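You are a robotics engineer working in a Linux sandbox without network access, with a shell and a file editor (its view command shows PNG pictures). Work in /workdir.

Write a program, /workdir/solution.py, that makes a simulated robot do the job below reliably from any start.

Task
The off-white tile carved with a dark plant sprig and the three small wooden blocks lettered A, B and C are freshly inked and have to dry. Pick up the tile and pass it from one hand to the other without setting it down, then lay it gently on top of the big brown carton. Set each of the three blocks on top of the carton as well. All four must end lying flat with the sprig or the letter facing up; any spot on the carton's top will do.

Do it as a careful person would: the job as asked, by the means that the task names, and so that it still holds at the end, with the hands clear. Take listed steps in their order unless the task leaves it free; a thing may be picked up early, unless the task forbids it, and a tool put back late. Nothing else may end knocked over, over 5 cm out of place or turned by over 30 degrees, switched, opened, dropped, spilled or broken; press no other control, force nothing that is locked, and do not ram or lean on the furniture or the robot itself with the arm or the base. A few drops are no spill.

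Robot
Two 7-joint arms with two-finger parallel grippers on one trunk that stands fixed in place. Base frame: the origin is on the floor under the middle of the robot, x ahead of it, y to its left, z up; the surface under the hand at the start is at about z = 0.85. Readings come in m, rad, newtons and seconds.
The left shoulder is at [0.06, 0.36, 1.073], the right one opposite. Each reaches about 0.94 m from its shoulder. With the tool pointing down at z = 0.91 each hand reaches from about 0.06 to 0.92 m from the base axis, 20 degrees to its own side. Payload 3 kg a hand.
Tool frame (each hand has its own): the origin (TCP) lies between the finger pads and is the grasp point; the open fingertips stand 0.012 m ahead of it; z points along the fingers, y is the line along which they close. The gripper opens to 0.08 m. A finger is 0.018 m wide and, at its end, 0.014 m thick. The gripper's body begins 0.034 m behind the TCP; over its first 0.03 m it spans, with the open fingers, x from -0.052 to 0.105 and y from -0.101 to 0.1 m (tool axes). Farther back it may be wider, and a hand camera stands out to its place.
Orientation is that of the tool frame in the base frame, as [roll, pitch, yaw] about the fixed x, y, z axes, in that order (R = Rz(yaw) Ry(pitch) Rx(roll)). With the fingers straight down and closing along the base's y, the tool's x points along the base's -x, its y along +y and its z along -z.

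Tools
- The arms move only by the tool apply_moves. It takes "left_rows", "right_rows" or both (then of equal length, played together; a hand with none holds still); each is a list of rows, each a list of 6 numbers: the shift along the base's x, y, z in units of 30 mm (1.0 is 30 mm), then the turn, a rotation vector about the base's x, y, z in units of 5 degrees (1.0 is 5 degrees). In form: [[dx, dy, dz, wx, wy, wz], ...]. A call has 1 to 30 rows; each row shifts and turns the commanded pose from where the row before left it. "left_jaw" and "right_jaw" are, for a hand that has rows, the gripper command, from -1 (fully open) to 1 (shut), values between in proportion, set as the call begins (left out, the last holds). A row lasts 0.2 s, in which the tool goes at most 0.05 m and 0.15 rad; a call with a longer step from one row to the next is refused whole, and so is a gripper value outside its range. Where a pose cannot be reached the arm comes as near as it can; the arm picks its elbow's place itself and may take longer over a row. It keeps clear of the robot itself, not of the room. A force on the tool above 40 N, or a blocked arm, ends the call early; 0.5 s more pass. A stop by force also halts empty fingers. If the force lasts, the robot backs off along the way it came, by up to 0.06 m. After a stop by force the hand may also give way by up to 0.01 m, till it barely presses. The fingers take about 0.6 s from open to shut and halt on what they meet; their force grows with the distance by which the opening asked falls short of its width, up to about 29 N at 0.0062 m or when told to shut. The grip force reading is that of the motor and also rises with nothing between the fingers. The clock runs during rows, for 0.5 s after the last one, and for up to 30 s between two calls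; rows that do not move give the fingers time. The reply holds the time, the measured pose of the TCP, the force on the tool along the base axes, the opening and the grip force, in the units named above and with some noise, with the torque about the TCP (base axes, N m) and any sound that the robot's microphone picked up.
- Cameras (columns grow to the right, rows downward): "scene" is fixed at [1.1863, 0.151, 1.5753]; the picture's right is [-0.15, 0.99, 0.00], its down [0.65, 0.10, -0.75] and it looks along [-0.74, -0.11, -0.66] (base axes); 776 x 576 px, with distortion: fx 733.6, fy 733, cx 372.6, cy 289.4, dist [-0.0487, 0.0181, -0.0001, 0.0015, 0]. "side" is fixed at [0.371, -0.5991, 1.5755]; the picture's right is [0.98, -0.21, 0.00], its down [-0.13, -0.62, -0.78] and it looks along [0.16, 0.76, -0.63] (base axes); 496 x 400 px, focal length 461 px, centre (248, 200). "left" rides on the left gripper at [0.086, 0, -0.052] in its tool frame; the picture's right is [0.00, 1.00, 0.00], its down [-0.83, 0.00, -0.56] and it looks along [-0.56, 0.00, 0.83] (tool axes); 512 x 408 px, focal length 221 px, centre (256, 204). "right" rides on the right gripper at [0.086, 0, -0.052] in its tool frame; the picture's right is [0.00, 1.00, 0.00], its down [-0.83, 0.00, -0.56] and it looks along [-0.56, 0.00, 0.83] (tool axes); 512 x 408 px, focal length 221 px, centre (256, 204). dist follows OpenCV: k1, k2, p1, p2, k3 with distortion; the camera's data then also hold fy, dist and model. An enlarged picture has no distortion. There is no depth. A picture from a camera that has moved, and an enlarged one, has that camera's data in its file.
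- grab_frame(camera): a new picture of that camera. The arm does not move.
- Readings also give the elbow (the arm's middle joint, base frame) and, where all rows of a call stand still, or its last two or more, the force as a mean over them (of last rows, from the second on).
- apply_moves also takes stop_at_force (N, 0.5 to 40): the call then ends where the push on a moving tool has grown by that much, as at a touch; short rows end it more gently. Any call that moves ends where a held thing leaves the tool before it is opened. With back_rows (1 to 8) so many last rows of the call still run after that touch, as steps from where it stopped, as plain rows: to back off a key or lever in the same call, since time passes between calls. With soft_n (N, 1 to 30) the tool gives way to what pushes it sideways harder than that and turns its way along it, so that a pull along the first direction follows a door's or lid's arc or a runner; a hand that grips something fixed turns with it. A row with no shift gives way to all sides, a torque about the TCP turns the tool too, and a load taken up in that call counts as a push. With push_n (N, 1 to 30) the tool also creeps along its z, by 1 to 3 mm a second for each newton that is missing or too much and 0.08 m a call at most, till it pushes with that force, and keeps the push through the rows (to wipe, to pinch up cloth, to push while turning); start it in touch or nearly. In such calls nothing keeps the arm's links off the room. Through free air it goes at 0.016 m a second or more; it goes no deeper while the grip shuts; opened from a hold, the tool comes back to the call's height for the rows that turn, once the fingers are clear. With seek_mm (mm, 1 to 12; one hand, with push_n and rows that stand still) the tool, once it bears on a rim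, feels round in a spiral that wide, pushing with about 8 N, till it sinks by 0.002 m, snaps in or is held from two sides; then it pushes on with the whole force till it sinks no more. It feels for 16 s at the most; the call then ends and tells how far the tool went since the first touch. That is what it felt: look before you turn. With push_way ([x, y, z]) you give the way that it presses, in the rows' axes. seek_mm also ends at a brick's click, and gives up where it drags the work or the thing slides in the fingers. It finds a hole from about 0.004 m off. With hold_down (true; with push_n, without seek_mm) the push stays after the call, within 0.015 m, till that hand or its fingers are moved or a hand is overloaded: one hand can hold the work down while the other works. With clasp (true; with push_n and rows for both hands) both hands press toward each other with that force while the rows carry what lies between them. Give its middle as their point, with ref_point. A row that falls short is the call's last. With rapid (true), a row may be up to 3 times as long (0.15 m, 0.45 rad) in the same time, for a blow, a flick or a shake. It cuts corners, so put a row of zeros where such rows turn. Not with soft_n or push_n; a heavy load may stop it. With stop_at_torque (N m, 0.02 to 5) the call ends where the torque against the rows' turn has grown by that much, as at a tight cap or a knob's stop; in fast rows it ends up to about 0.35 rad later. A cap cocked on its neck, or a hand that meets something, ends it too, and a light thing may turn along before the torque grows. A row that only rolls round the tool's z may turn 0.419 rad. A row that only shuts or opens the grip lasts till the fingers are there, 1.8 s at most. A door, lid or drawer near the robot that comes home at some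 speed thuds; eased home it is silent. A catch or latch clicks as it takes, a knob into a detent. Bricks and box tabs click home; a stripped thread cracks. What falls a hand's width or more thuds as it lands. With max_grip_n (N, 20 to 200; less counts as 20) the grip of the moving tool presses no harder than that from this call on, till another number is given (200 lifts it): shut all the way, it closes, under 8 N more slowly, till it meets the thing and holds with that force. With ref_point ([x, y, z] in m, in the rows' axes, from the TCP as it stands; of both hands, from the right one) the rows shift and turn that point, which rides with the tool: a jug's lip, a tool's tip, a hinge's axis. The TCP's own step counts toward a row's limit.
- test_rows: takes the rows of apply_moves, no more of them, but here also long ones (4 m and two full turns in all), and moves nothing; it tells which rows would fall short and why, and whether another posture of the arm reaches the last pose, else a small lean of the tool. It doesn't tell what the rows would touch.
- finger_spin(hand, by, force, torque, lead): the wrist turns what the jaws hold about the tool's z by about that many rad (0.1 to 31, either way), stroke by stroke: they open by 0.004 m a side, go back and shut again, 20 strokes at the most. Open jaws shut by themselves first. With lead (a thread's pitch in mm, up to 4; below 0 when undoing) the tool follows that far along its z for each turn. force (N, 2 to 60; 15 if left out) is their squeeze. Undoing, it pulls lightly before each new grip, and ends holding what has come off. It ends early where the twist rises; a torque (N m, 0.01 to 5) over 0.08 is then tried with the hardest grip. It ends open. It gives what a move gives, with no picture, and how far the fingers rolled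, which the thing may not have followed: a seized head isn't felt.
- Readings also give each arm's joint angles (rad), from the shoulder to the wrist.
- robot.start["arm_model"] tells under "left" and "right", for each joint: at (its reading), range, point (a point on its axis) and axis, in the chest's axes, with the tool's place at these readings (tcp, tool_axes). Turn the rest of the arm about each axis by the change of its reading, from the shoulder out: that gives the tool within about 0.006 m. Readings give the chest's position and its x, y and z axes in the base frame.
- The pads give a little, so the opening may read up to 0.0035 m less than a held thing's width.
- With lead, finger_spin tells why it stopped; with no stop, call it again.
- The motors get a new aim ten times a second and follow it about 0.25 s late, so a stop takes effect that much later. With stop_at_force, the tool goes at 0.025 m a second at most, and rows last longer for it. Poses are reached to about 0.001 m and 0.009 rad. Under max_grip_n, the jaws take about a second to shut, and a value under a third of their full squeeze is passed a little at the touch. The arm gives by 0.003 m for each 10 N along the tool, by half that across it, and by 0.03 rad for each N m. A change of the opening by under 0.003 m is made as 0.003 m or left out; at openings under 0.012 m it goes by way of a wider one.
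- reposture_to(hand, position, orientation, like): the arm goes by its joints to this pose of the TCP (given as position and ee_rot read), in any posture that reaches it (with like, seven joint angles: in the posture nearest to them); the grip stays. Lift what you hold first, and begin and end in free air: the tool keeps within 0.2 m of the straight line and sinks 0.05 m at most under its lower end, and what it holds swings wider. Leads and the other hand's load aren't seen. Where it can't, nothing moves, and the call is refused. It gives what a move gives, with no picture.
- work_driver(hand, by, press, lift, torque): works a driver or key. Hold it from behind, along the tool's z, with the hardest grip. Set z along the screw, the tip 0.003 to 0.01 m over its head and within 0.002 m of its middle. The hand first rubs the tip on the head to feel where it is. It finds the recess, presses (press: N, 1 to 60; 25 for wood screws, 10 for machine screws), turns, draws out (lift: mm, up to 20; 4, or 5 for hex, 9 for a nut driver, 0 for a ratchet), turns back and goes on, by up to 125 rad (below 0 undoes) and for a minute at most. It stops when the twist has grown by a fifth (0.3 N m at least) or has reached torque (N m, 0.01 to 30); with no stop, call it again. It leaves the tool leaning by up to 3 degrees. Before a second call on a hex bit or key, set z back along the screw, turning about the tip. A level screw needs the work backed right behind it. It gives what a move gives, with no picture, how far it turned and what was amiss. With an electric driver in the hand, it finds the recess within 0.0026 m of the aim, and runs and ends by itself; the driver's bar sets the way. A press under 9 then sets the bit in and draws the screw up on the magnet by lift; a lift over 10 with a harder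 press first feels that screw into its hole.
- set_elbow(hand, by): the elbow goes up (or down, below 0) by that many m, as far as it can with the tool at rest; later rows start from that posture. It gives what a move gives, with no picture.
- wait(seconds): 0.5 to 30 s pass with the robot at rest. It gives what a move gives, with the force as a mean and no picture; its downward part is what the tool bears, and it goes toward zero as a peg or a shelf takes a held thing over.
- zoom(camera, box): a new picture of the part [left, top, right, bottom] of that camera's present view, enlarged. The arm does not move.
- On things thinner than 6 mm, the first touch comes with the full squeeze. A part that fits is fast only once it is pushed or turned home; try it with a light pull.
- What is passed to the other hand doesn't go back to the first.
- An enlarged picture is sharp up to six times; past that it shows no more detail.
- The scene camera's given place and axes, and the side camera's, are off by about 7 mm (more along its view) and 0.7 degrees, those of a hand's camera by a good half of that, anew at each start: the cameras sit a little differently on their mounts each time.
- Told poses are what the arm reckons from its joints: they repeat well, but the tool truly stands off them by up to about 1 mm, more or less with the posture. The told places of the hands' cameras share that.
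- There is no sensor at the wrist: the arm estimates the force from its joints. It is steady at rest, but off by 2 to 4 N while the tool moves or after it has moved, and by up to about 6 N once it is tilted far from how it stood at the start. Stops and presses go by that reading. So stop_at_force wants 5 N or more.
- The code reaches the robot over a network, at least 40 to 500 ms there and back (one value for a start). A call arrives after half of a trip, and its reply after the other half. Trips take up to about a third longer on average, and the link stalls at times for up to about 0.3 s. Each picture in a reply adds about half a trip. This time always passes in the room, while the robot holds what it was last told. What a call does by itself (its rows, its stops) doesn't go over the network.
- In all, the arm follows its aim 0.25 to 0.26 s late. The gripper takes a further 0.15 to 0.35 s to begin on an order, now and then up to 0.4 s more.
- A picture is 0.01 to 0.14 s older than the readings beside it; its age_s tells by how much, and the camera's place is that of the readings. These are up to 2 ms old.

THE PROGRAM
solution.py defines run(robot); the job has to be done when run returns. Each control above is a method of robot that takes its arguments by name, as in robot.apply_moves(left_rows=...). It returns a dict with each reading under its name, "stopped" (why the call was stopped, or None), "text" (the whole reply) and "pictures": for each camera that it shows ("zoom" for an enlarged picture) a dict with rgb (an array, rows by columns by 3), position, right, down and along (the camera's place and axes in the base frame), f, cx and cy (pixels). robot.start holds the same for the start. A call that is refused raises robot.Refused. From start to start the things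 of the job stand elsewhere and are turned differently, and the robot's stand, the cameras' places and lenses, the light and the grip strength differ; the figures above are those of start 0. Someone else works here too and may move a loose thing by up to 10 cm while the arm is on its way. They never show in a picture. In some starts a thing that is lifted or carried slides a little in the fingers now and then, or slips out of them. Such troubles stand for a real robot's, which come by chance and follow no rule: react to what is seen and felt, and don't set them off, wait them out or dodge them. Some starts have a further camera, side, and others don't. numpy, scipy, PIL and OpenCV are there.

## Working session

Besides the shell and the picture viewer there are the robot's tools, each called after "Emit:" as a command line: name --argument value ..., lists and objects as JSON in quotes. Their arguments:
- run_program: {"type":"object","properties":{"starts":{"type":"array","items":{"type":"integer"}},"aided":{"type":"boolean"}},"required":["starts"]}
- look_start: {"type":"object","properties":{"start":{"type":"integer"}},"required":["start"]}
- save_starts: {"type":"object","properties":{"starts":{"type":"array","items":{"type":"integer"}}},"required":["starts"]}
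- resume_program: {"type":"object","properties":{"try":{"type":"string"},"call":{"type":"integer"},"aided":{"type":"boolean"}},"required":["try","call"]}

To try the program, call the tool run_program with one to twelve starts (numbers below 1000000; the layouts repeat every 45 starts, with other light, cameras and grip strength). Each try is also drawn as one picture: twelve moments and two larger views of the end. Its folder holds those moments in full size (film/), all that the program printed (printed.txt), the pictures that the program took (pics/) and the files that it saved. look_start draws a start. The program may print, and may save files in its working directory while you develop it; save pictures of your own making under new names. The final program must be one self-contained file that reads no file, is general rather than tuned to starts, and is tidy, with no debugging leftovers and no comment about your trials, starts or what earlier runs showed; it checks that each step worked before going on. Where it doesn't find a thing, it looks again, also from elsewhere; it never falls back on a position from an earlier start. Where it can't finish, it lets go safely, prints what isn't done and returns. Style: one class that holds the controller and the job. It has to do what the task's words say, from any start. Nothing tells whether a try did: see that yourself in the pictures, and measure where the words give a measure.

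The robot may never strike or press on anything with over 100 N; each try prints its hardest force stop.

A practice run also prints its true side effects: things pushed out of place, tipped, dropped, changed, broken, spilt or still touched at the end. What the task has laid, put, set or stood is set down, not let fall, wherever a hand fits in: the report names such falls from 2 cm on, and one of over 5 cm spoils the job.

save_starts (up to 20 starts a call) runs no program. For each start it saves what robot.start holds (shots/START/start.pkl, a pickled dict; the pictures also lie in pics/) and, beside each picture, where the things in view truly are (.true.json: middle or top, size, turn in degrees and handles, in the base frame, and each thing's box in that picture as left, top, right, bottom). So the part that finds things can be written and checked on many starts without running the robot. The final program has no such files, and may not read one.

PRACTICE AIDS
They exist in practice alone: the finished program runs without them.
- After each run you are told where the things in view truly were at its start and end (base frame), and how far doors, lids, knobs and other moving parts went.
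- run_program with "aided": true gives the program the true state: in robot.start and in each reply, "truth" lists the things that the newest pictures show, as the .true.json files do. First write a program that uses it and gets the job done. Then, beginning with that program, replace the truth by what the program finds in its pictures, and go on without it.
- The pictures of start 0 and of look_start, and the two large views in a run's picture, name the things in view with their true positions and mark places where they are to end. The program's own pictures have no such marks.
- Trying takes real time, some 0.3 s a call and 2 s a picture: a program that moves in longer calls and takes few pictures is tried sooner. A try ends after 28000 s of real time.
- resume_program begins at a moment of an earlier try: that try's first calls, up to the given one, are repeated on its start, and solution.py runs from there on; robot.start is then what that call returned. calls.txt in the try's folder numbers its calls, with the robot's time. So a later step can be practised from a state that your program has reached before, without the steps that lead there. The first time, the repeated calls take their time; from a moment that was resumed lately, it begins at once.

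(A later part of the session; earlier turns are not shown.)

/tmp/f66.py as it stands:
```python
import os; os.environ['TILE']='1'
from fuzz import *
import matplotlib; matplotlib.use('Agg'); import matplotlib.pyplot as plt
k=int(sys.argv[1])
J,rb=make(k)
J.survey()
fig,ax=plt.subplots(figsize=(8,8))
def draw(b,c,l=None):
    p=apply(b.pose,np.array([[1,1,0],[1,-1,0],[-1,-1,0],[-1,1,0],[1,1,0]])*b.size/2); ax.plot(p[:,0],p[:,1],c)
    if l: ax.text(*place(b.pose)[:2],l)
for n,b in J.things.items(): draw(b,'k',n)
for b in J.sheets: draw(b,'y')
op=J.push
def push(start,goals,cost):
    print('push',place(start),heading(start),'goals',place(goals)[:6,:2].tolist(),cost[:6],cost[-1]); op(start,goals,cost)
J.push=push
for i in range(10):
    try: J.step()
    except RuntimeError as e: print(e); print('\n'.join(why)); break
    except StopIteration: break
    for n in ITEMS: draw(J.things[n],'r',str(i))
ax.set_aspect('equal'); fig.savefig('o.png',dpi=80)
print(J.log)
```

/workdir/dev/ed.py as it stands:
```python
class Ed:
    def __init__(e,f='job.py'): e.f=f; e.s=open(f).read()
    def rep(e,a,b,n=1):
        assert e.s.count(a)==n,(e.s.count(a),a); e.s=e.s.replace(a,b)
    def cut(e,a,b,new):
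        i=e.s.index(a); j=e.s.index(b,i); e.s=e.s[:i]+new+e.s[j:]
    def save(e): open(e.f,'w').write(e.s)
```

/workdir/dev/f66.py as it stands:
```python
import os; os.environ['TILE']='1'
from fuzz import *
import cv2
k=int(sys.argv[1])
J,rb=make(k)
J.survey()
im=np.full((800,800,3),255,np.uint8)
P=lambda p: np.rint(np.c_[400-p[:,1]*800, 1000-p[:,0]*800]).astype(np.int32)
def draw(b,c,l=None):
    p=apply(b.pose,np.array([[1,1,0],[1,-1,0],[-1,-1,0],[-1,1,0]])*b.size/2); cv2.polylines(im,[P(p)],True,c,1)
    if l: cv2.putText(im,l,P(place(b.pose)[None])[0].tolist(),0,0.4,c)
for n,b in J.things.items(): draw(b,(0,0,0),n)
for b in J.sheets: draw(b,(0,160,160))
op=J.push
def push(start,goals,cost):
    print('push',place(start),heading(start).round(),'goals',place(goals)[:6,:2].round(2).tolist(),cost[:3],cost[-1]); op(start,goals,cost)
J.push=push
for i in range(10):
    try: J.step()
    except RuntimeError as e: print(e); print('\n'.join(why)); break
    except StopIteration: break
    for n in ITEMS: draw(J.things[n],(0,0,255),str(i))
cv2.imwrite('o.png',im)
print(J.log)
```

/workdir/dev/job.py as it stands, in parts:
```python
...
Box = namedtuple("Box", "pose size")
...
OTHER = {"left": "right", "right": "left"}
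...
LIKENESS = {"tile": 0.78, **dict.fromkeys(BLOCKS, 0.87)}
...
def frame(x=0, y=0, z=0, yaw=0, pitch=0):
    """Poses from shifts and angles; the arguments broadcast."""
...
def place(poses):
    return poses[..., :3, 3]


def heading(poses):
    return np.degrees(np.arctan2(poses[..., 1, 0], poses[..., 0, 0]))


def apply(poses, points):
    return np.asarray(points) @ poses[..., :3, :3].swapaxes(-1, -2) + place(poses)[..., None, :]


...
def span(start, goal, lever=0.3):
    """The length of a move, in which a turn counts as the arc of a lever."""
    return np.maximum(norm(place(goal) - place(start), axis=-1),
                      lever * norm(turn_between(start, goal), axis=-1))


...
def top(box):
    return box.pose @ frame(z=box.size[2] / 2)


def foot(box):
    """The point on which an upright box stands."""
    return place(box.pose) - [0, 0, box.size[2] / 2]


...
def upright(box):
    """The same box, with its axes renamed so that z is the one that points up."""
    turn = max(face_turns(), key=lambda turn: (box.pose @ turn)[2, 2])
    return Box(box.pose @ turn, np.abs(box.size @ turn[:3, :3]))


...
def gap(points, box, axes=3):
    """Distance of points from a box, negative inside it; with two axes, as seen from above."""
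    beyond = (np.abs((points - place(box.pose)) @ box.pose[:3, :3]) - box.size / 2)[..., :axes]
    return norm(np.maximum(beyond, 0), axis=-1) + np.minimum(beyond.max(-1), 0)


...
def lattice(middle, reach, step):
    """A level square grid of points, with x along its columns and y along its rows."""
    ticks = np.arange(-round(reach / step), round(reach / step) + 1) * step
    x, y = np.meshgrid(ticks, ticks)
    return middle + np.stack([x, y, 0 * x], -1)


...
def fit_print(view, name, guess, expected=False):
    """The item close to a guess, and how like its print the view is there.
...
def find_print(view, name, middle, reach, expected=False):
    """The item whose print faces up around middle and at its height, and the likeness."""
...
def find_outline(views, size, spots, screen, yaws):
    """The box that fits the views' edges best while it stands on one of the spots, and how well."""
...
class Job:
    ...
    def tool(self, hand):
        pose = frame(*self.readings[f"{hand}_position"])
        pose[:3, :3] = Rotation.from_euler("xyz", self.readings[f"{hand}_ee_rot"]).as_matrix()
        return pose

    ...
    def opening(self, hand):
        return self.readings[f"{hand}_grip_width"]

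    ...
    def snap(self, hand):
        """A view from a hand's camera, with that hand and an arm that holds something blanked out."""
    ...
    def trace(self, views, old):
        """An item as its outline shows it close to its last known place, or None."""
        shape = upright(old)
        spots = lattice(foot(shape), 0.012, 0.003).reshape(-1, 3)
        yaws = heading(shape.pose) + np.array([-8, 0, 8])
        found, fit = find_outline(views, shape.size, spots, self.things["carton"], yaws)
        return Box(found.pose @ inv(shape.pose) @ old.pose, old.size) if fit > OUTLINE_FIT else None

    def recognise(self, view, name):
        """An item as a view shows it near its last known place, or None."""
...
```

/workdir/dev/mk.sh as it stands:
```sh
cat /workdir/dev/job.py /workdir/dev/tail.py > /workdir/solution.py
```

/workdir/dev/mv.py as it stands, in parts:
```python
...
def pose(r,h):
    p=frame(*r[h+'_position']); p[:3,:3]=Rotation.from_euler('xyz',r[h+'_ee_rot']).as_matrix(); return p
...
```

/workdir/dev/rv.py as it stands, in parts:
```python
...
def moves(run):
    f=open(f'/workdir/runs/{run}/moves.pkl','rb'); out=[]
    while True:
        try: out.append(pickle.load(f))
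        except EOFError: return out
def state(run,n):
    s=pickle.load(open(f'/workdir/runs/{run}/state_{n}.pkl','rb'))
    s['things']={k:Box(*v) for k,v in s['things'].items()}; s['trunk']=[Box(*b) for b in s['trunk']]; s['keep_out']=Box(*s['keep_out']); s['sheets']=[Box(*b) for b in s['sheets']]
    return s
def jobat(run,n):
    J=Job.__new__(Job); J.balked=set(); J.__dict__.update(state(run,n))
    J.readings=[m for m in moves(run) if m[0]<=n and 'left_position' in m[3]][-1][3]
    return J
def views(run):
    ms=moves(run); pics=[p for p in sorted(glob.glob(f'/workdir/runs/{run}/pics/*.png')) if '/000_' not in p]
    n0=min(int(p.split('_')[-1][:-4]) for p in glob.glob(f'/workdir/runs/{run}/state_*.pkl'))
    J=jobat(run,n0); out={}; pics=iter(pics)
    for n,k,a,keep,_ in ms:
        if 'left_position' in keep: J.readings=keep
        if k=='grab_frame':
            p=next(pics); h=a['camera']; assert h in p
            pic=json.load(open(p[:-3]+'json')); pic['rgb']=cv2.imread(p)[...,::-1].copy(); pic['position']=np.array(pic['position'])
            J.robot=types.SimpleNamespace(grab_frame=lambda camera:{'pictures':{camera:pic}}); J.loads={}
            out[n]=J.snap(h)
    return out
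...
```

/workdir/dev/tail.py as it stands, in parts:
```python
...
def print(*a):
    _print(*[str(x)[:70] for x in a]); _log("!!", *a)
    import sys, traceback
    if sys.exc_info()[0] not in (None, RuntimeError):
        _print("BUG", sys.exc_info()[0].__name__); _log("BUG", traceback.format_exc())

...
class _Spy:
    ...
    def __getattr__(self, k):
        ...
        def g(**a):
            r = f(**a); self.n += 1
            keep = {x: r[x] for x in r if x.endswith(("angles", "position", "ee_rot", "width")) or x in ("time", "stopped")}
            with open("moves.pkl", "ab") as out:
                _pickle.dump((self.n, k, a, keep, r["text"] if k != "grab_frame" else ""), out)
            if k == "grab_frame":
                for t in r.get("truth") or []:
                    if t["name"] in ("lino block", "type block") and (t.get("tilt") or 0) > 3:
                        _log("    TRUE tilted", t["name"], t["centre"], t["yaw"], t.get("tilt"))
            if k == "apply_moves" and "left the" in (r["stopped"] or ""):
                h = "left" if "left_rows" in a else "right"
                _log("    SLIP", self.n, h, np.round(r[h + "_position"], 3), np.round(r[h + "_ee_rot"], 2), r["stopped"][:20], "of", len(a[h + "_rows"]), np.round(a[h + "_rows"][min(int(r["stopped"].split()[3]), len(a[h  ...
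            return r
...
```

View /workdir/dev/o.png

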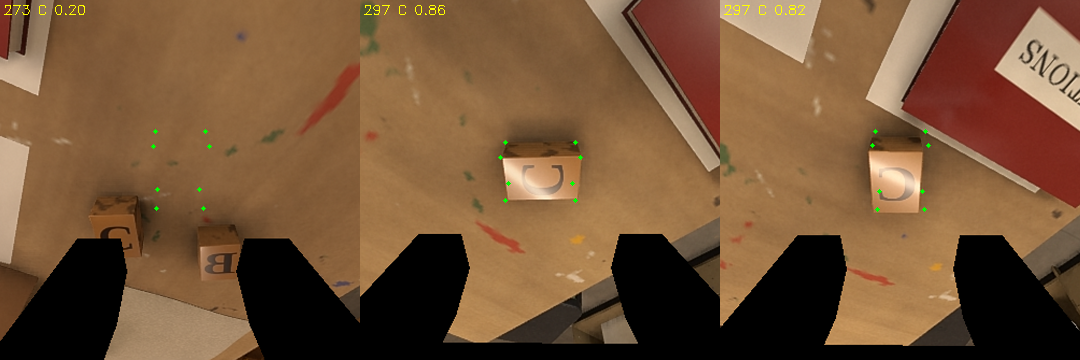

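```bash
cd /workdir/dev; cat > /tmp/v.py <<'E'
from rv import *
rows=[];rng=np.random.default_rng(0)
for s in (273,280,287,289,291,292,297,302,284,286):
    run=f'034_start{s}'; V=views(run); ms=moves(run)
    ns=sorted(int(p.split('_')[-1][:-4]) for p in glob.glob(f'/workdir/runs/{run}/state_*.pkl'))
    n0=min(n for n in ns if 'tile' in state(run,n)['placed']); J=jobat(run,n0); b=J.things['tile']
    ks=[k for k in V if k>n0][:2]; hv,v=V[ks[0]],V[ks[1]]
    b=fit_print(hv,'tile',b,True)[0]
    box,l=fit_print(v,'tile',b,True); t=J.trace([v],b)
    def fit(bb):
        shape=upright(bb); spots=lattice(foot(shape),0.012,0.003).reshape(-1,3)
        f,x=find_outline([v],shape.size,spots,J.things['carton'],heading(shape.pose)+np.array([-8,0,8])); return x,span(f.pose,bb.pose,0.06)
    wrong=[fit(Box(b.pose@frame(yaw=a)@frame(d,yaw=-a),b.size)) for a,d in zip(rng.uniform(0,360,12),rng.uniform(0.03,0.1,12))]
    print(s,round(l,2),'trace %.2f %.3f'%fit(b),'wrong',np.sort([x for x,d in wrong if d<0.008])[-3:],np.sort([x for x,d in wrong])[-3:])
    rows.append(cv2.resize(np.nan_to_num(v.rgb).astype(np.uint8)[...,::-1],None,fx=.5,fy=.5))
cv2.imwrite('o.png',np.vstack([np.hstack(rows[:5]),np.hstack(rows[5:])]))
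E
PYTHONPATH=.:$PYTHONPATH python /tmp/v.py
```

```text
273 0.69 trace 0.65 0.009 wrong [0.493] [0.59  0.591 0.592]
280 0.75 trace 0.80 0.006 wrong [0.367] [0.626 0.666 0.683]
287 0.81 trace 0.74 0.011 wrong [0.355] [0.698 0.738 0.739]
289 0.18 trace 0.51 0.007 wrong [0.172] [0.515 0.573 0.669]
291 -0.0 trace 0.47 0.019 wrong [] [0.56  0.837 0.878]
292 -0.0 trace 0.56 0.002 wrong [] [0.487 0.49  0.511]
297 0.01 trace 0.51 0.010 wrong [0.354 0.469] [0.55  0.662 0.667]
302 0.7 trace 0.80 0.008 wrong [] [0.668 0.677 0.741]
284 0.79 trace 0.31 0.014 wrong [0.65  0.655] [0.65  0.655 0.676]
286 0.94 trace 0.84 0.001 wrong [0.476 0.497] [0.452 0.476 0.497]
```

View /workdir/dev/o.png

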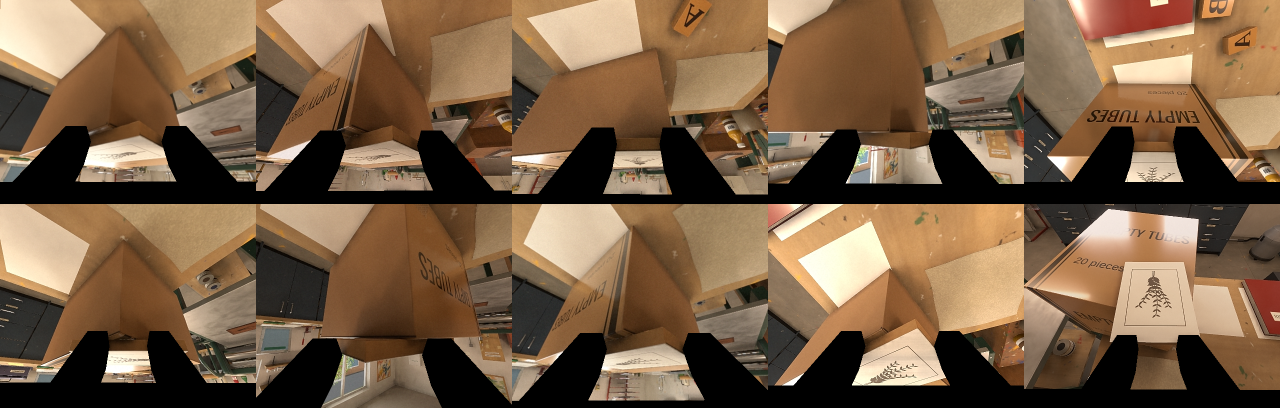

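```bash
cd /workdir/dev; cat > /tmp/e.py <<'E'
from ed import Ed
e=Ed()
e.rep('''            seen = self.recognise(self.snap(hand), "tile")
            there = seen is not None and span(seen.pose, self.things["tile"].pose, 0.06) < 0.008
''','''            looks = (self.recognise(self.snap(watcher), "tile") for watcher in (hand, OTHER[hand]))
            there = any(span(seen.pose, self.things["tile"].pose, 0.06) < 0.008 for seen in looks if seen)
''')
e.rep('''        if likeness < LIKENESS[name]:
            box, likeness = find_print(view, name, place(top(old)), 0.12)
        if likeness < LIKENESS[name]:
            return None
''','''        if likeness < LIKENESS[name] and not (likeness > 0.75 and self.trace([view], box)):
            box, likeness = find_print(view, name, place(top(old)), 0.12)
            if likeness < LIKENESS[name]:
                return None
''')
e.rep('''        """An item as a view shows it near its last known place, or None."""
''','''        """An item as a view shows it near its last known place, or None; its outline backs a faint print."""
''')
e.save()
E
PYTHONPATH=.:$PYTHONPATH python /tmp/e.py; awk 'length>110' job.py; sh mk.sh; cp job.py job_v10.py; (python fuzz.py 200 300 > f2.txt 2>&1 &) 
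```

```text
(no output)
```

Emit:
run_program --starts '[270,271,272,274,275,276,277,278,279,281,282,285]'

```text
start 270: the program ran to its end; ended at 259 s after 131 calls; force stops 0; side effects: none; picture: runs/035_start270/film.png
truly, at the start (base frame, m): lino block middle [0.42, 0.078, 0.856], turned -144.0 degrees; stock carton middle [0.731, -0.126, 0.95], turned 94.0 degrees; type block middle [0.615, 0.217, 0.862], turned 10.0 degrees; type block middle [0.606, 0.325, 0.862], turned -59.0 degrees; type block middle [0.462, 0.301, 0.862], turned -128.0 degrees; etching paper middle [0.61, -0.11, 0.85], its own corners [[0.535, -0.205, 0.85], [0.685, -0.205, 0.85], [0.685, -0.015, 0.85], [0.535, -0.015, 0.85]], 100% lying open; etching paper middle [0.42, -0.11, 0.85], its own corners [[0.345, -0.205, 0.85], [0.495, -0.205, 0.85], [0.495, -0.015, 0.85], [0.345, -0.015, 0.85]], 100% lying open; edition book middle [0.4, -0.13, 0.859], turned 0.0 degrees
truly, at the end (base frame, m): lino block middle [0.683, -0.111, 1.056], turned -132.0 degrees; stock carton middle [0.732, -0.126, 0.95], turned 94.0 degrees; type block middle [0.811, -0.075, 1.062], turned 150.0 degrees; type block middle [0.643, -0.206, 1.062], turned 60.0 degrees; type block middle [0.75, -0.034, 1.062], turned 90.0 degrees
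truly, parts that move: paper table etching paper drawer slides from 0 (shut) to 381 (open) mm: 0 at the start, 0 to 0 on the way, 0 at the end; paper table blotters drawer slides from 0 (shut) to 381 (open) mm: 0 at the start, 0 to 0 on the way, 0 at the end; paper table white mounts drawer slides from 0 (shut) to 381 (open) mm: 0 at the start, 0 to 0 on the way, 0 at the end; paper table cream mounts drawer slides from 0 (shut) to 381 (open) mm: 0 at the start, 0 to 0 on the way, 0 at the end; easel ledge slides from 0 (shut) to 400 (open) mm: -0 at the start, -0 to -0 on the way, -0 at the end
All four lie on the carton.

start 271: the program ran to its end; ended at 258 s after 118 calls; force stops 0; side effects: none; picture: runs/035_start271/film.png
truly, at the start (base frame, m): lino block middle [0.358, 0.237, 0.856], turned -173.0 degrees; stock carton middle [0.78, -0.166, 0.95], turned -94.0 degrees; type block middle [0.596, 0.009, 0.862], turned -96.0 degrees; type block middle [0.503, -0.021, 0.862], turned 86.0 degrees; type block middle [0.484, 0.089, 0.862], turned 72.0 degrees; edition book middle [0.4, -0.18, 0.859], turned 0.0 degrees; etching paper middle [0.42, -0.16, 0.85], its own corners [[0.345, -0.255, 0.85], [0.495, -0.255, 0.85], [0.495, -0.065, 0.85], [0.345, -0.065, 0.85]], 100% lying open; etching paper middle [0.61, -0.16, 0.85], its own corners [[0.535, -0.255, 0.85], [0.685, -0.255, 0.85], [0.685, -0.065, 0.85], [0.535, -0.065, 0.85]], 100% lying open
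truly, at the end (base frame, m): lino block middle [0.748, -0.132, 1.056], turned -140.0 degrees; stock carton middle [0.78, -0.166, 0.95], turned -93.0 degrees; type block middle [0.861, -0.229, 1.062], turned 0.0 degrees; type block middle [0.696, -0.218, 1.062], turned 31.0 degrees; type block middle [0.801, -0.24, 1.062], turned 90.0 degrees
truly, parts that move: paper table etching paper drawer slides from 0 (shut) to 381 (open) mm: 0 at the start, 0 to 0 on the way, 0 at the end; paper table blotters drawer slides from 0 (shut) to 381 (open) mm: 0 at the start, 0 to 0 on the way, 0 at the end; easel ledge slides from 0 (shut) to 400 (open) mm: -0 at the start, -0 to -0 on the way, -0 at the end; paper table white mounts drawer slides from 0 (shut) to 381 (open) mm: 0 at the start, 0 to 0 on the way, 0 at the end
All four lie on the carton.

start 272: the program ran to its end; ended at 268 s after 120 calls; force stops 0; side effects: none; picture: runs/035_start272/film.png
truly, at the start (base frame, m): lino block middle [0.464, 0.072, 0.856], turned -150.0 degrees; stock carton middle [0.782, -0.143, 0.95], turned 98.0 degrees; type block middle [0.575, 0.251, 0.862], turned 51.0 degrees; type block middle [0.59, 0.113, 0.862], turned -10.0 degrees; type block middle [0.368, 0.286, 0.862], turned -86.0 degrees; etching paper middle [0.61, -0.16, 0.85], its own corners [[0.535, -0.255, 0.85], [0.685, -0.255, 0.85], [0.685, -0.065, 0.85], [0.535, -0.065, 0.85]], 100% lying open; edition book middle [0.4, -0.18, 0.859], turned 0.0 degrees; etching paper middle [0.42, -0.16, 0.85], its own corners [[0.345, -0.255, 0.85], [0.495, -0.255, 0.85], [0.495, -0.065, 0.85], [0.345, -0.065, 0.85]], 100% lying open; painting middle [0.62, 0.68, 1.015], turned 180.0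 degrees
truly, at the end (base frame, m): lino block middle [0.741, -0.112, 1.056], turned -126.0 degrees; stock carton middle [0.782, -0.143, 0.95], turned 98.0 degrees; type block middle [0.809, -0.047, 1.062], turned -89.0 degrees; type block middle [0.789, -0.233, 1.062], turned -90.0 degrees; type block middle [0.679, -0.191, 1.062], turned 0.0 degrees
truly, parts that move: paper table etching paper drawer slides from 0 (shut) to 381 (open) mm: 0 at the start, 0 to 0 on the way, 0 at the end; paper table blotters drawer slides from 0 (shut) to 381 (open) mm: 0 at the start, 0 to 0 on the way, 0 at the end; paper table white mounts drawer slides from 0 (shut) to 381 (open) mm: 0 at the start, 0 to 0 on the way, 0 at the end; paper table cream mounts drawer slides from 0 (shut) to 381 (open) mm: 0 at the start, 0 to 0 on the way, 0 at the end; easel ledge slides from 0 (shut) to 400 (open) mm: -0 at the start, -0 to -0 on the way, -0 at the end
All four lie on the carton.

start 274: the program ran to its end; ended at 298 s after 131 calls; force stops 0; side effects: none; picture: runs/035_start274/film.png
truly, at the start (base frame, m): lino block middle [0.377, 0.031, 0.856], turned -56.0 degrees; stock carton middle [0.844, -0.183, 0.95], turned -177.0 degrees; type block middle [0.623, 0.161, 0.862], turned 176.0 degrees; type block middle [0.561, 0.228, 0.862], turned 136.0 degrees; type block middle [0.529, 0.004, 0.862], turned 152.0 degrees; etching paper middle [0.61, -0.16, 0.85], its own corners [[0.535, -0.255, 0.85], [0.685, -0.255, 0.85], [0.685, -0.065, 0.85], [0.535, -0.065, 0.85]], 100% lying open; edition book middle [0.4, -0.18, 0.859], turned 0.0 degrees; etching paper middle [0.42, -0.16, 0.85], its own corners [[0.345, -0.255, 0.85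], [0.495, -0.255, 0.85], [0.495, -0.065, 0.85], [0.345, -0.065, 0.85]], 100% lying open; press felt middle [0.792, 0.132, 0.851], its own corners [[0.666, 0.009, 0.851], [0.905, 0.005, 0.851], [0.912, 0.246, 0.851], [0.673, 0.251, 0.851]], 100% lying open
truly, at the end (base frame, m): lino block middle [0.783, -0.124, 1.056], turned 2.0 degrees; stock carton middle [0.844, -0.183, 0.95], turned -177.0 degrees; type block middle [0.861, -0.234, 1.062], turned 90.0 degrees; type block middle [0.884, -0.128, 1.062], turned 0.0 degrees; type block middle [0.786, -0.252, 1.062], turned -180.0 degrees
truly, parts that move: paper table etching paper drawer slides from 0 (shut) to 381 (open) mm: 0 at the start, 0 to 0 on the way, 0 at the end; paper table blotters drawer slides from 0 (shut) to 381 (open) mm: 0 at the start, 0 to 0 on the way, 0 at the end; paper table white mounts drawer slides from 0 (shut) to 381 (open) mm: 0 at the start, 0 to 0 on the way, 0 at the end; paper table cream mounts drawer slides from 0 (shut) to 381 (open) mm: 0 at the start, 0 to 0 on the way, 0 at the end; easel ledge slides from 0 (shut) to 400 (open) mm: -0 at the start, -0 to -0 on the way, -0 at the end
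Trouble: B isn't where it should be
All four lie on the carton.

start 275: the program ran to its end; ended at 307 s after 160 calls; force stops 0; side effects: none; picture: runs/035_start275/film.png
truly, at the start (base frame, m): lino block middle [0.439, 0.074, 0.856], turned 36.0 degrees; stock carton middle [0.725, -0.146, 0.95], turned 90.0 degrees; type block middle [0.623, 0.331, 0.862], turned 102.0 degrees; type block middle [0.428, 0.25, 0.862], turned -99.0 degrees; type block middle [0.573, 0.222, 0.862], turned -26.0 degrees; etching paper middle [0.61, -0.11, 0.85], its own corners [[0.535, -0.205, 0.85], [0.685, -0.205, 0.85], [0.685, -0.015, 0.85], [0.535, -0.015, 0.85]], 100% lying open; edition book middle [0.4, -0.13, 0.859], turned 0.0 degrees; etching paper middle [0.42, -0.11, 0.85], its own corners [[0.345, -0.205, 0.85], [0.495, -0.205, 0.85], [0.495, -0.015, 0.85], [0.345, -0.015, 0.85]], 100% lying open
truly, at the end (base frame, m): lino block middle [0.774, -0.165, 1.056], turned 137.0 degrees; stock carton middle [0.726, -0.146, 0.95], turned 90.0 degrees; type block middle [0.629, -0.207, 1.062], turned -120.0 degrees; type block middle [0.615, -0.07, 1.062], turned 180.0 degrees; type block middle [0.688, -0.055, 1.062], turned 90.0 degrees
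truly, parts that move: paper table etching paper drawer slides from 0 (shut) to 381 (open) mm: 0 at the start, 0 to 0 on the way, 0 at the end; paper table blotters drawer slides from 0 (shut) to 381 (open) mm: 0 at the start, 0 to 0 on the way, 0 at the end; paper table white mounts drawer slides from 0 (shut) to 381 (open) mm: 0 at the start, 0 to 0 on the way, 0 at the end; paper table cream mounts drawer slides from 0 (shut) to 381 (open) mm: 0 at the start, 0 to 0 on the way, 0 at the end; easel ledge slides from 0 (shut) to 400 (open) mm: -0 at the start, -0 to -0 on the way, -0 at the end
Trouble: C slipped out of the right hand
All four lie on the carton.

start 276: the program ran to its end; ended at 270 s after 117 calls; force stops 0; side effects: none; picture: runs/035_start276/film.png
truly, at the start (base frame, m): lino block middle [0.344, 0.032, 0.856], turned 20.0 degrees; stock carton middle [0.703, -0.141, 0.95], turned 1.0 degrees; type block middle [0.594, 0.242, 0.862], turned 20.0 degrees; type block middle [0.514, 0.112, 0.862], turned -19.0 degrees; type block middle [0.468, 0.194, 0.862], turned -103.0 degrees
truly, at the end (base frame, m): lino block middle [0.668, -0.105, 1.056], turned 29.0 degrees; stock carton middle [0.704, -0.142, 0.95], turned 1.0 degrees; type block middle [0.614, -0.209, 1.062], turned -179.0 degrees; type block middle [0.717, -0.223, 1.062], turned -90.0 degrees; type block middle [0.75, -0.034, 1.062], turned 90.0 degrees
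truly, parts that move: paper table etching paper drawer slides from 0 (shut) to 381 (open) mm: 0 at the start, 0 to 0 on the way, 0 at the end; paper table blotters drawer slides from 0 (shut) to 381 (open) mm: 0 at the start, 0 to 0 on the way, 0 at the end; paper table white mounts drawer slides from 0 (shut) to 381 (open) mm: 0 at the start, 0 to 0 on the way, 0 at the end; easel ledge slides from 0 (shut) to 400 (open) mm: -0 at the start, -0 to -0 on the way, -0 at the end
All four lie on the carton.

start 277: the program ran to its end; ended at 330 s after 153 calls; force stops 0; side effects: none; picture: runs/035_start277/film.png
truly, at the start (base frame, m): lino block middle [0.415, 0.013, 0.856], turned -114.0 degrees; stock carton middle [0.816, -0.173, 0.95], turned -85.0 degrees; type block middle [0.535, 0.032, 0.862], turned 134.0 degrees; type block middle [0.712, 0.282, 0.862], turned -110.0 degrees; type block middle [0.386, 0.16, 0.862], turned 83.0 degrees; etching paper middle [0.61, -0.16, 0.85], its own corners [[0.535, -0.255, 0.85], [0.685, -0.255, 0.85], [0.685, -0.065, 0.85], [0.535, -0.065, 0.85]], 100% lying open; edition book middle [0.4, -0.18, 0.859], turned 0.0 degrees; etching paper middle [0.42, -0.16, 0.85], its own corners [[0.345, -0.255, 0.85], [0.495, -0.255, 0.85], [0.495, -0.065, 0.85], [0.345, -0.065, 0.85]], 100% lying open
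truly, at the end (base frame, m): lino block middle [0.756, -0.152, 1.056], turned -24.0 degrees; stock carton middle [0.815, -0.173, 0.95], turned -85.0 degrees; type block middle [0.728, -0.271, 1.062], turned 90.0 degrees; type block middle [0.855, -0.184, 1.062], turned -90.0 degrees; type block middle [0.799, -0.248, 1.062], turned -30.0 degrees
truly, parts that move: paper table etching paper drawer slides from 0 (shut) to 381 (open) mm: 0 at the start, 0 to 0 on the way, 0 at the end; paper table blotters drawer slides from 0 (shut) to 381 (open) mm: 0 at the start, 0 to 0 on the way, 0 at the end; paper table white mounts drawer slides from 0 (shut) to 381 (open) mm: 0 at the start, 0 to 0 on the way, 0 at the end; paper table cream mounts drawer slides from 0 (shut) to 381 (open) mm: 0 at the start, 0 to 0 on the way, 0 at the end; easel ledge slides from 0 (shut) to 400 (open) mm: -0 at the start, -0 to -0 on the way, -0 at the end; swatch fan cerulean leaf turns from 0 (shut) to 120 (open) degrees: 0 at the start, 0 to 0 on the way, 0 at the end
Trouble: C slipped out of the right hand
Trouble: B slipped out of the left hand
All four lie on the carton.

start 278: the program ran to its end; ended at 253 s after 107 calls; force stops 0; side effects: none; picture: runs/035_start278/film.png
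truly, at the start (base frame, m): lino block middle [0.349, 0.048, 0.856], turned -25.0 degrees; stock carton middle [0.831, -0.167, 0.95], turned 79.0 degrees; type block middle [0.57, 0.075, 0.862], turned 79.0 degrees; type block middle [0.467, 0.126, 0.862], turned -31.0 degrees; type block middle [0.358, 0.253, 0.862], turned 149.0 degrees; edition book middle [0.4, -0.18, 0.859], turned 0.0 degrees; etching paper middle [0.42, -0.16, 0.85], its own corners [[0.345, -0.255, 0.85], [0.495, -0.255, 0.85], [0.495, -0.065, 0.85], [0.345, -0.065, 0.85]], 100% lying open; etching paper middle [0.61, -0.16, 0.85], its own corners [[0.535, -0.255, 0.85], [0.685, -0.255, 0.85], [0.685, -0.065, 0.85], [0.535, -0.065, 0.85]], 100% lying open
truly, at the end (base frame, m): lino block middle [0.764, -0.109, 1.056], turned -14.0 degrees; stock carton middle [0.83, -0.168, 0.95], turned 79.0 degrees; type block middle [0.806, -0.24, 1.062], turned 91.0 degrees; type block middle [0.734, -0.224, 1.062], turned -89.0 degrees; type block middle [0.851, -0.171, 1.062], turned -90.0 degrees
truly, parts that move: paper table etching paper drawer slides from 0 (shut) to 381 (open) mm: 0 at the start, 0 to 0 on the way, 0 at the end; paper table blotters drawer slides from 0 (shut) to 381 (open) mm: 0 at the start, 0 to 0 on the way, 0 at the end; paper table white mounts drawer slides from 0 (shut) to 381 (open) mm: 0 at the start, 0 to 0 on the way, 0 at the end
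All four lie on the carton.

start 279: the program ran to its end; ended at 279 s after 132 calls; force stops 0; side effects: none; picture: runs/035_start279/film.png
truly, at the start (base frame, m): lino block middle [0.348, 0.046, 0.856], turned 132.0 degrees; stock carton middle [0.766, -0.151, 0.95], turned -175.0 degrees; type block middle [0.404, 0.198, 0.862], turned 113.0 degrees; type block middle [0.623, 0.103, 0.862], turned 21.0 degrees; type block middle [0.622, 0.281, 0.862], turned 175.0 degrees; etching paper middle [0.61, -0.16, 0.85], its own corners [[0.535, -0.255, 0.85], [0.685, -0.255, 0.85], [0.685, -0.065, 0.85], [0.535, -0.065, 0.85]], 100% lying open; etching paper middle [0.42, -0.16, 0.85], its own corners [[0.345, -0.255, 0.85], [0.495, -0.255, 0.85], [0.495, -0.065, 0.85], [0.345, -0.065, 0.85]], 100% lying open; edition book middle [0.4, -0.18, 0.859], turned 0.0 degrees
truly, at the end (base frame, m): lino block middle [0.702, -0.102, 1.056], turned -176.0 degrees; stock carton middle [0.765, -0.151, 0.95], turned -175.0 degrees; type block middle [0.806, -0.071, 1.062], turned -120.0 degrees; type block middle [0.728, -0.223, 1.062], turned -30.0 degrees; type block middle [0.819, -0.215, 1.062], turned 151.0 degrees
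truly, parts that move: paper table etching paper drawer slides from 0 (shut) to 381 (open) mm: 0 at the start, 0 to 0 on the way, 0 at the end; paper table blotters drawer slides from 0 (shut) to 381 (open) mm: 0 at the start, 0 to 0 on the way, 0 at the end; paper table white mounts drawer slides from 0 (shut) to 381 (open) mm: 0 at the start, 0 to 0 on the way, 0 at the end; easel ledge slides from 0 (shut) to 400 (open) mm: -0 at the start, -0 to -0 on the way, -0 at the end
Trouble: the right hand didn't get hold of A
All four lie on the carton.

start 281: the program ran to its end; ended at 250 s after 109 calls; force stops 0; side effects: none; picture: runs/035_start281/film.png
truly, at the start (base frame, m): lino block middle [0.408, 0.091, 0.856], turned 124.0 degrees; stock carton middle [0.769, -0.163, 0.95], turned -72.0 degrees; type block middle [0.594, 0.112, 0.862], turned -59.0 degrees; type block middle [0.563, 0.039, 0.862], turned -154.0 degrees; type block middle [0.355, 0.268, 0.862], turned 20.0 degrees; etching paper middle [0.61, -0.16, 0.85], its own corners [[0.535, -0.255, 0.85], [0.685, -0.255, 0.85], [0.685, -0.065, 0.85], [0.535, -0.065, 0.85]], 100% lying open; edition book middle [0.4, -0.18, 0.859], turned 0.0 degrees; etching paper middle [0.42, -0.16, 0.85], its own corners [[0.345, -0.255, 0.85], [0.495, -0.255, 0.85], [0.495, -0.065, 0.85], [0.345, -0.065, 0.85]], 100% lying open
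truly, at the end (base frame, m): lino block middle [0.682, -0.145, 1.056], turned -164.0 degrees; stock carton middle [0.769, -0.163, 0.95], turned -72.0 degrees; type block middle [0.699, -0.261, 1.062], turned -89.0 degrees; type block middle [0.778, -0.223, 1.062], turned 120.0 degrees; type block middle [0.789, -0.109, 1.062], turned 151.0 degrees
truly, parts that move: paper table etching paper drawer slides from 0 (shut) to 381 (open) mm: 0 at the start, 0 to 0 on the way, 0 at the end; paper table blotters drawer slides from 0 (shut) to 381 (open) mm: 0 at the start, 0 to 0 on the way, 0 at the end; paper table white mounts drawer slides from 0 (shut) to 381 (open) mm: 0 at the start, 0 to 0 on the way, 0 at the end; paper table cream mounts drawer slides from 0 (shut) to 381 (open) mm: 0 at the start, 0 to 0 on the way, 0 at the end
All four lie on the carton.

start 282: the program ran to its end; ended at 323 s after 138 calls; force stops 0; side effects: none; picture: runs/035_start282/film.png
truly, at the start (base frame, m): lino block middle [0.435, 0.083, 0.856], turned -16.0 degrees; stock carton middle [0.815, -0.165, 0.95], turned -1.0 degrees; type block middle [0.556, 0.079, 0.862], turned 97.0 degrees; type block middle [0.594, 0.001, 0.862], turned 60.0 degrees; type block middle [0.472, 0.256, 0.862], turned 36.0 degrees; edition book middle [0.45, -0.18, 0.859], turned 0.0 degrees; painting middle [0.67, 0.68, 1.015], turned 180.0 degrees; etching paper middle [0.47, -0.16, 0.85], its own corners [[0.395, -0.255, 0.85], [0.545, -0.255, 0.85], [0.545, -0.065, 0.85], [0.395, -0.065, 0.85]], 100% lying open
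truly, at the end (base frame, m): lino block middle [0.756, -0.087, 1.056], turned -3.0 degrees; stock carton middle [0.814, -0.165, 0.95], turned -1.0 degrees; type block middle [0.768, -0.23, 1.062], turned 61.0 degrees; type block middle [0.856, -0.233, 1.062], turned 121.0 degrees; type block middle [0.783, -0.187, 1.062], turned 61.0 degrees
truly, parts that move: paper table etching paper drawer slides from 0 (shut) to 381 (open) mm: 0 at the start, 0 to 0 on the way, 0 at the end; paper table blotters drawer slides from 0 (shut) to 381 (open) mm: 0 at the start, 0 to 0 on the way, 0 at the end; paper table white mounts drawer slides from 0 (shut) to 381 (open) mm: 0 at the start, 0 to 0 on the way, 0 at the end; paper table cream mounts drawer slides from 0 (shut) to 381 (open) mm: 0 at the start, 0 to 0 on the way, 0 at the end; easel ledge slides from 0 (shut) to 400 (open) mm: -0 at the start, -0 to -0 on the way, -0 at the end
Trouble: the left hand was stopped: stopped in row 8 (left hand): the 
Trouble: the right hand didn't get hold of B
All four lie on the carton.

start 285: the program ran to its end; ended at 227 s after 107 calls; force stops 0; side effects: none; picture: runs/035_start285/film.png
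truly, at the start (base frame, m): lino block middle [0.37, 0.138, 0.856], turned 15.0 degrees; stock carton middle [0.82, -0.15, 0.95], turned 90.0 degrees; type block middle [0.532, 0.056, 0.862], turned -103.0 degrees; type block middle [0.579, 0.126, 0.862], turned 117.0 degrees; type block middle [0.616, 0.023, 0.862], turned 173.0 degrees; etching paper middle [0.61, -0.16, 0.85], its own corners [[0.535, -0.255, 0.85], [0.685, -0.255, 0.85], [0.685, -0.065, 0.85], [0.535, -0.065, 0.85]], 100% lying open; edition book middle [0.4, -0.18, 0.859], turned 0.0 degrees; etching paper middle [0.42, -0.16, 0.85], its own corners [[0.345, -0.255, 0.85], [0.495, -0.255, 0.85], [0.495, -0.065, 0.85], [0.345, -0.065, 0.85]], 100% lying open; press felt middle [0.792, 0.132, 0.851], its own corners [[0.666, 0.009, 0.851], [0.905, 0.005, 0.851], [0.912, 0.246, 0.851], [0.673, 0.251, 0.851]], 100% lying open
truly, at the end (base frame, m): lino block middle [0.76, -0.126, 1.056], turned 29.0 degrees; stock carton middle [0.819, -0.15, 0.95], turned 90.0 degrees; type block middle [0.705, -0.226, 1.062], turned -179.0 degrees; type block middle [0.793, -0.242, 1.062], turned 90.0 degrees; type block middle [0.869, -0.211, 1.062], turned -179.0 degrees
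truly, parts that move: paper table etching paper drawer slides from 0 (shut) to 381 (open) mm: 0 at the start, 0 to 0 on the way, 0 at the end; paper table blotters drawer slides from 0 (shut) to 381 (open) mm: 0 at the start, 0 to 0 on the way, 0 at the end; paper table white mounts drawer slides from 0 (shut) to 381 (open) mm: 0 at the start, 0 to 0 on the way, 0 at the end
All four lie on the carton.
```

```bash
cd /workdir/runs; for d in 035_start*; do echo "=== $d $(sed -n '/push_tile_in/,/move_block/p' $d/debug.txt | grep "style\|shove\|!!\|locate\|swing" | cut -c1-60 | tr -s ' ' | tr '\n' ';')"; done; for s in 274 282; do echo "=== $s"; grep -B9 -A2 "Trouble: the left hand\|isn't where" 035_start$s/debug.txt | cut -c1-300 | grep -v "box@\|^--"; done; echo; sed -n '/push_tile_in/,/move_block/p' 035_start275/debug.txt | cut -c1-150; cat ../dev/f2.txt | wc -l; grep "Trouble\|Not on\|Error" ../dev/f2.txt
```

```text
=== 035_start270  style left [0. 0. 0.5] 4.6; shove rest=0;
=== 035_start271  style left [ 0. 40. 3.5] 7.5;[115] swing ['right']; shove rest=76; style left [ 0. 20. 2.] 5.2; shove rest=0;
=== 035_start272  style left [0. 0. 0.5] 5.1;[119] swing ['right']; shove rest=0;
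=== 035_start274  style left [ 0. 20. 2.] 4.8; shove rest=51; style left [ 0. 20. 2.] 4.6; shove rest=0;
=== 035_start275  style left [0. 0. 0.5] 4.5;[112] swing ['right']; shove rest=80; style left [0. 0. 0.5] 4.1; shove rest=40; style left [0. 0. 0.5] 4.1; shove rest=0;
=== 035_start276  style left [0. 0. 0.5] 4.0; shove rest=0;
=== 035_start277  style left [ 0. 20. 2.] 5.6; shove rest=0;
=== 035_start278  style left [ 0. 20. 2.] 4.9; shove rest=0;
=== 035_start279  style left [0. 0. 0.5] 3.7; shove rest=0;
=== 035_start281  style left [0. 0. 0.5] 4.0; shove rest=0;
=== 035_start282  style left [ 0. 20. 2.] 4.8;[123] swing ['right'];!! Trouble: the left hand was stopped: stopped in row 8 (lef;
=== 035_start285  style left [180. 65. 1.5] 5.2; shove rest=0;
=== 274
[235] swing ['right']
    right {'stop_at_force': 6} open=None -> w=0.0495 at [ 0.878  -0.1285  1.0669] F=[-0.8  2.2  2.9] stop=stopped in row 15 (right hand): the force on the tool changed by as mu
    right {} open=0.07150000000000001 -> w=0.0715 at [ 0.878  -0.1285  1.0669] F=[-1.   2.3  2.6] stop=
    notice B (0.8844,-0.1279,1.0615,0.0) d=1 L=0.97
  (call 115)
[254] inspect []
    notice tile (0.7813,-0.1262,1.0560,3.1) d=3 L=0.93; A (0.8594,-0.2346,1.0615,90.5) d=1 L=0.95; B unseen; C (0.7851,-0.2531,1.0615,179.7) d=2 L=0.95
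[260] locate ['B']
!! Trouble: B isn't where it should be
[260] survey []
=== 282
  (call 55)
[123] push_tile_in []
[123] push []
    style left [ 0. 20.  2.] 4.8
[123] swing ['right']
    right {} open=0.08 -> w=0.0798 at [ 0.4429 -0.3173  1.3681] F=[ 1.8 -0.7  0. ] stop=
    notice tile (0.7501,-0.0558,1.0560,-1.7) d=1 L=0.91; A unseen; B unseen; C unseen
    left {'stop_at_force': 10} open=None -> w=0.0748 at [ 0.7184 -0.0168  1.0651] F=[-0.8  2.1 -0.5] stop=
    left {'stop_at_force': 10} open=None -> w=0.0748 at [ 0.7256 -0.0454  1.0659] F=[ 1.4  0.6 -0.4] stop=stopped in row 8 (left hand): the force on the tool changed by as much
!! Trouble: the left hand was stopped: stopped in row 8 (left hand): the force on the tool changed by as much as was asked; the commanded pose now lies on the row's line, as far along as the tool got
[148] survey []

[112] push_tile_in []
[112] push []
    style left [0.  0.  0.5] 4.5
[112] swing ['right']
    right {} open=0.08 -> w=0.0795 at [ 0.4432 -0.3182  1.3678] F=[ 0.5 -0.5  0.6] stop=
    notice tile (0.6365,-0.0621,1.0560,135.7) d=1 L=0.92; A unseen; B unseen; C unseen
    left {'stop_at_force': 10} open=None -> w=0.0437 at [ 0.5978 -0.0243  1.0642] F=[-1.4  1.   0.7] stop=
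    shove rest=80
    notice tile (0.6379,-0.0624,1.0560,136.0) d=1 L=0.92
  (call 69)
[132] push_tile_in []
[132] push []
    style left [0.  0.  0.5] 4.1
    notice tile (0.6379,-0.0633,1.0560,136.1) d=1 L=0.92; A unseen; B unseen; C unseen
    left {'stop_at_force': 10} open=None -> w=0.0437 at [ 0.5981 -0.0258  1.0635] F=[-0.9  0.7  0.9] stop=
    left {'stop_at_force': 10} open=None -> w=0.0437 at [ 0.6272 -0.0527  1.0636] F=[0.1 1.4 1.2] stop=
    shove rest=40
    notice tile (0.6675,-0.0903,1.0560,137.6) d=2 L=0.92
  (call 80)
[148] push_tile_in []
[148] push []
    style left [0.  0.  0.5] 4.1
    notice tile (0.6676,-0.0899,1.0560,137.8) d=0 L=0.92; A unseen; B unseen; C unseen
    left {'stop_at_force': 10} open=None -> w=0.0437 at [ 0.6273 -0.0541  1.0632] F=[-0.6  1.1 -0.2] stop=
    left {'stop_at_force': 10} open=None -> w=0.0437 at [ 0.6569 -0.0812  1.0631] F=[ 0.8 -0.3  0.4] stop=
    shove rest=0
    notice tile (0.6979,-0.1175,1.0560,139.1) d=2 L=0.92
  (call 89)
[162] move_block []
13
209 cpu 20 P P P P P | Trouble: no way to push the tile to the table's ed x5; Not on the carton as asked: tile, A, B, C x1
```

```bash
cd /workdir/dev; cat > /tmp/v.py <<'E'
from rv import *
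run='035_start282'; ms=moves(run); J=jobat(run,55); c=J.things['carton']
for n,k,a,keep,t in ms:
    if 55<n<70 and k=='apply_moves' and a.get('stop_at_force'):
        J.readings=keep; T=J.tool('left'); w=J.opening('left')
        pts=apply(T,[(x,s*(w/2+y),0.012) for s in (1,-1) for x in (-.009,.009) for y in (0,0.014)])
        print(n,len(a['left_rows']),np.round(a['left_rows'][0],3),keep['left_position']); print(np.c_[gap(pts,c,2),pts[:,2]-1.05].T*1000); print(t[:600].replace('\n',' '))
E
PYTHONPATH=.:$PYTHONPATH python /tmp/v.py; python f66.py 209 2>&1 | grep -v "^left\|^right" | cut -c1-200
```

```text
62 9 [ 0.     0.    -0.167  0.     0.     0.   ] [0.7184, -0.0168, 1.0651]
[[29.247 40.404 39.467 50.624 -7.157  1.3    6.29  14.747]
 [ 7.078  7.125  0.855  0.902  6.825  6.778  0.602  0.555]]
time: 143.0 left_position: [0.7184, -0.0168, 1.0651] left_ee_rot: [3.138, 0.353, 2.466] left_ft_force: [-0.8, 2.1, -0.5] left_wrist_torque: [-0.41, 0.13, 0.09] left_grip_width: 0.0748 left_gripper_force: 0.3 left_joint angles: [0.586, 0.492, -0.093, 1.504, 0.134, 0.803, -0.239] left_elbow: [0.249, 0.244, 1.313] right_position: [0.4429, -0.3173, 1.3681] right_ee_rot: [3.14, 0.002, -2.88] right_ft_force: [1.1, -0.1, -0.9] right_wrist_torque: [0.09, -0.1, 0.0] right_grip_width: 0.0798 right_gripper_force: 0.0 right_joint angles: [0.131, -0.417, -0.016, 1.726, -0.003, 1.831, -0.145] right_elbow: [
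65 11 [ 0.036 -0.161  0.    -0.     0.    -0.   ] [0.7256, -0.0454, 1.0659]
[[  0.842  11.998  11.061  22.218 -15.091  -6.633  -1.643   6.814]
 [  7.878   7.925   1.655   1.702   7.625   7.578   1.402   1.355]]
time: 146.5 left_position: [0.7256, -0.0454, 1.0659] left_ee_rot: [3.138, 0.353, 2.466] left_ft_force: [1.4, 0.6, -0.4] left_wrist_torque: [-0.23, 0.17, -0.05] left_grip_width: 0.0748 left_gripper_force: 0.1 left_joint angles: [0.606, 0.565, -0.087, 1.386, 0.12, 0.845, -0.199] left_elbow: [0.2601, 0.2301, 1.296] right_position: [0.4428, -0.3173, 1.3681] right_ee_rot: [3.14, 0.002, -2.88] right_ft_force: [1.1, -0.4, -0.6] right_wrist_torque: [0.01, 0.07, -0.03] right_grip_width: 0.0798 right_gripper_force: 0.0 right_joint angles: [0.131, -0.417, -0.016, 1.726, -0.003, 1.831, -0.145] right_elbow
no way to push the tile to the table's edge
['P']
```

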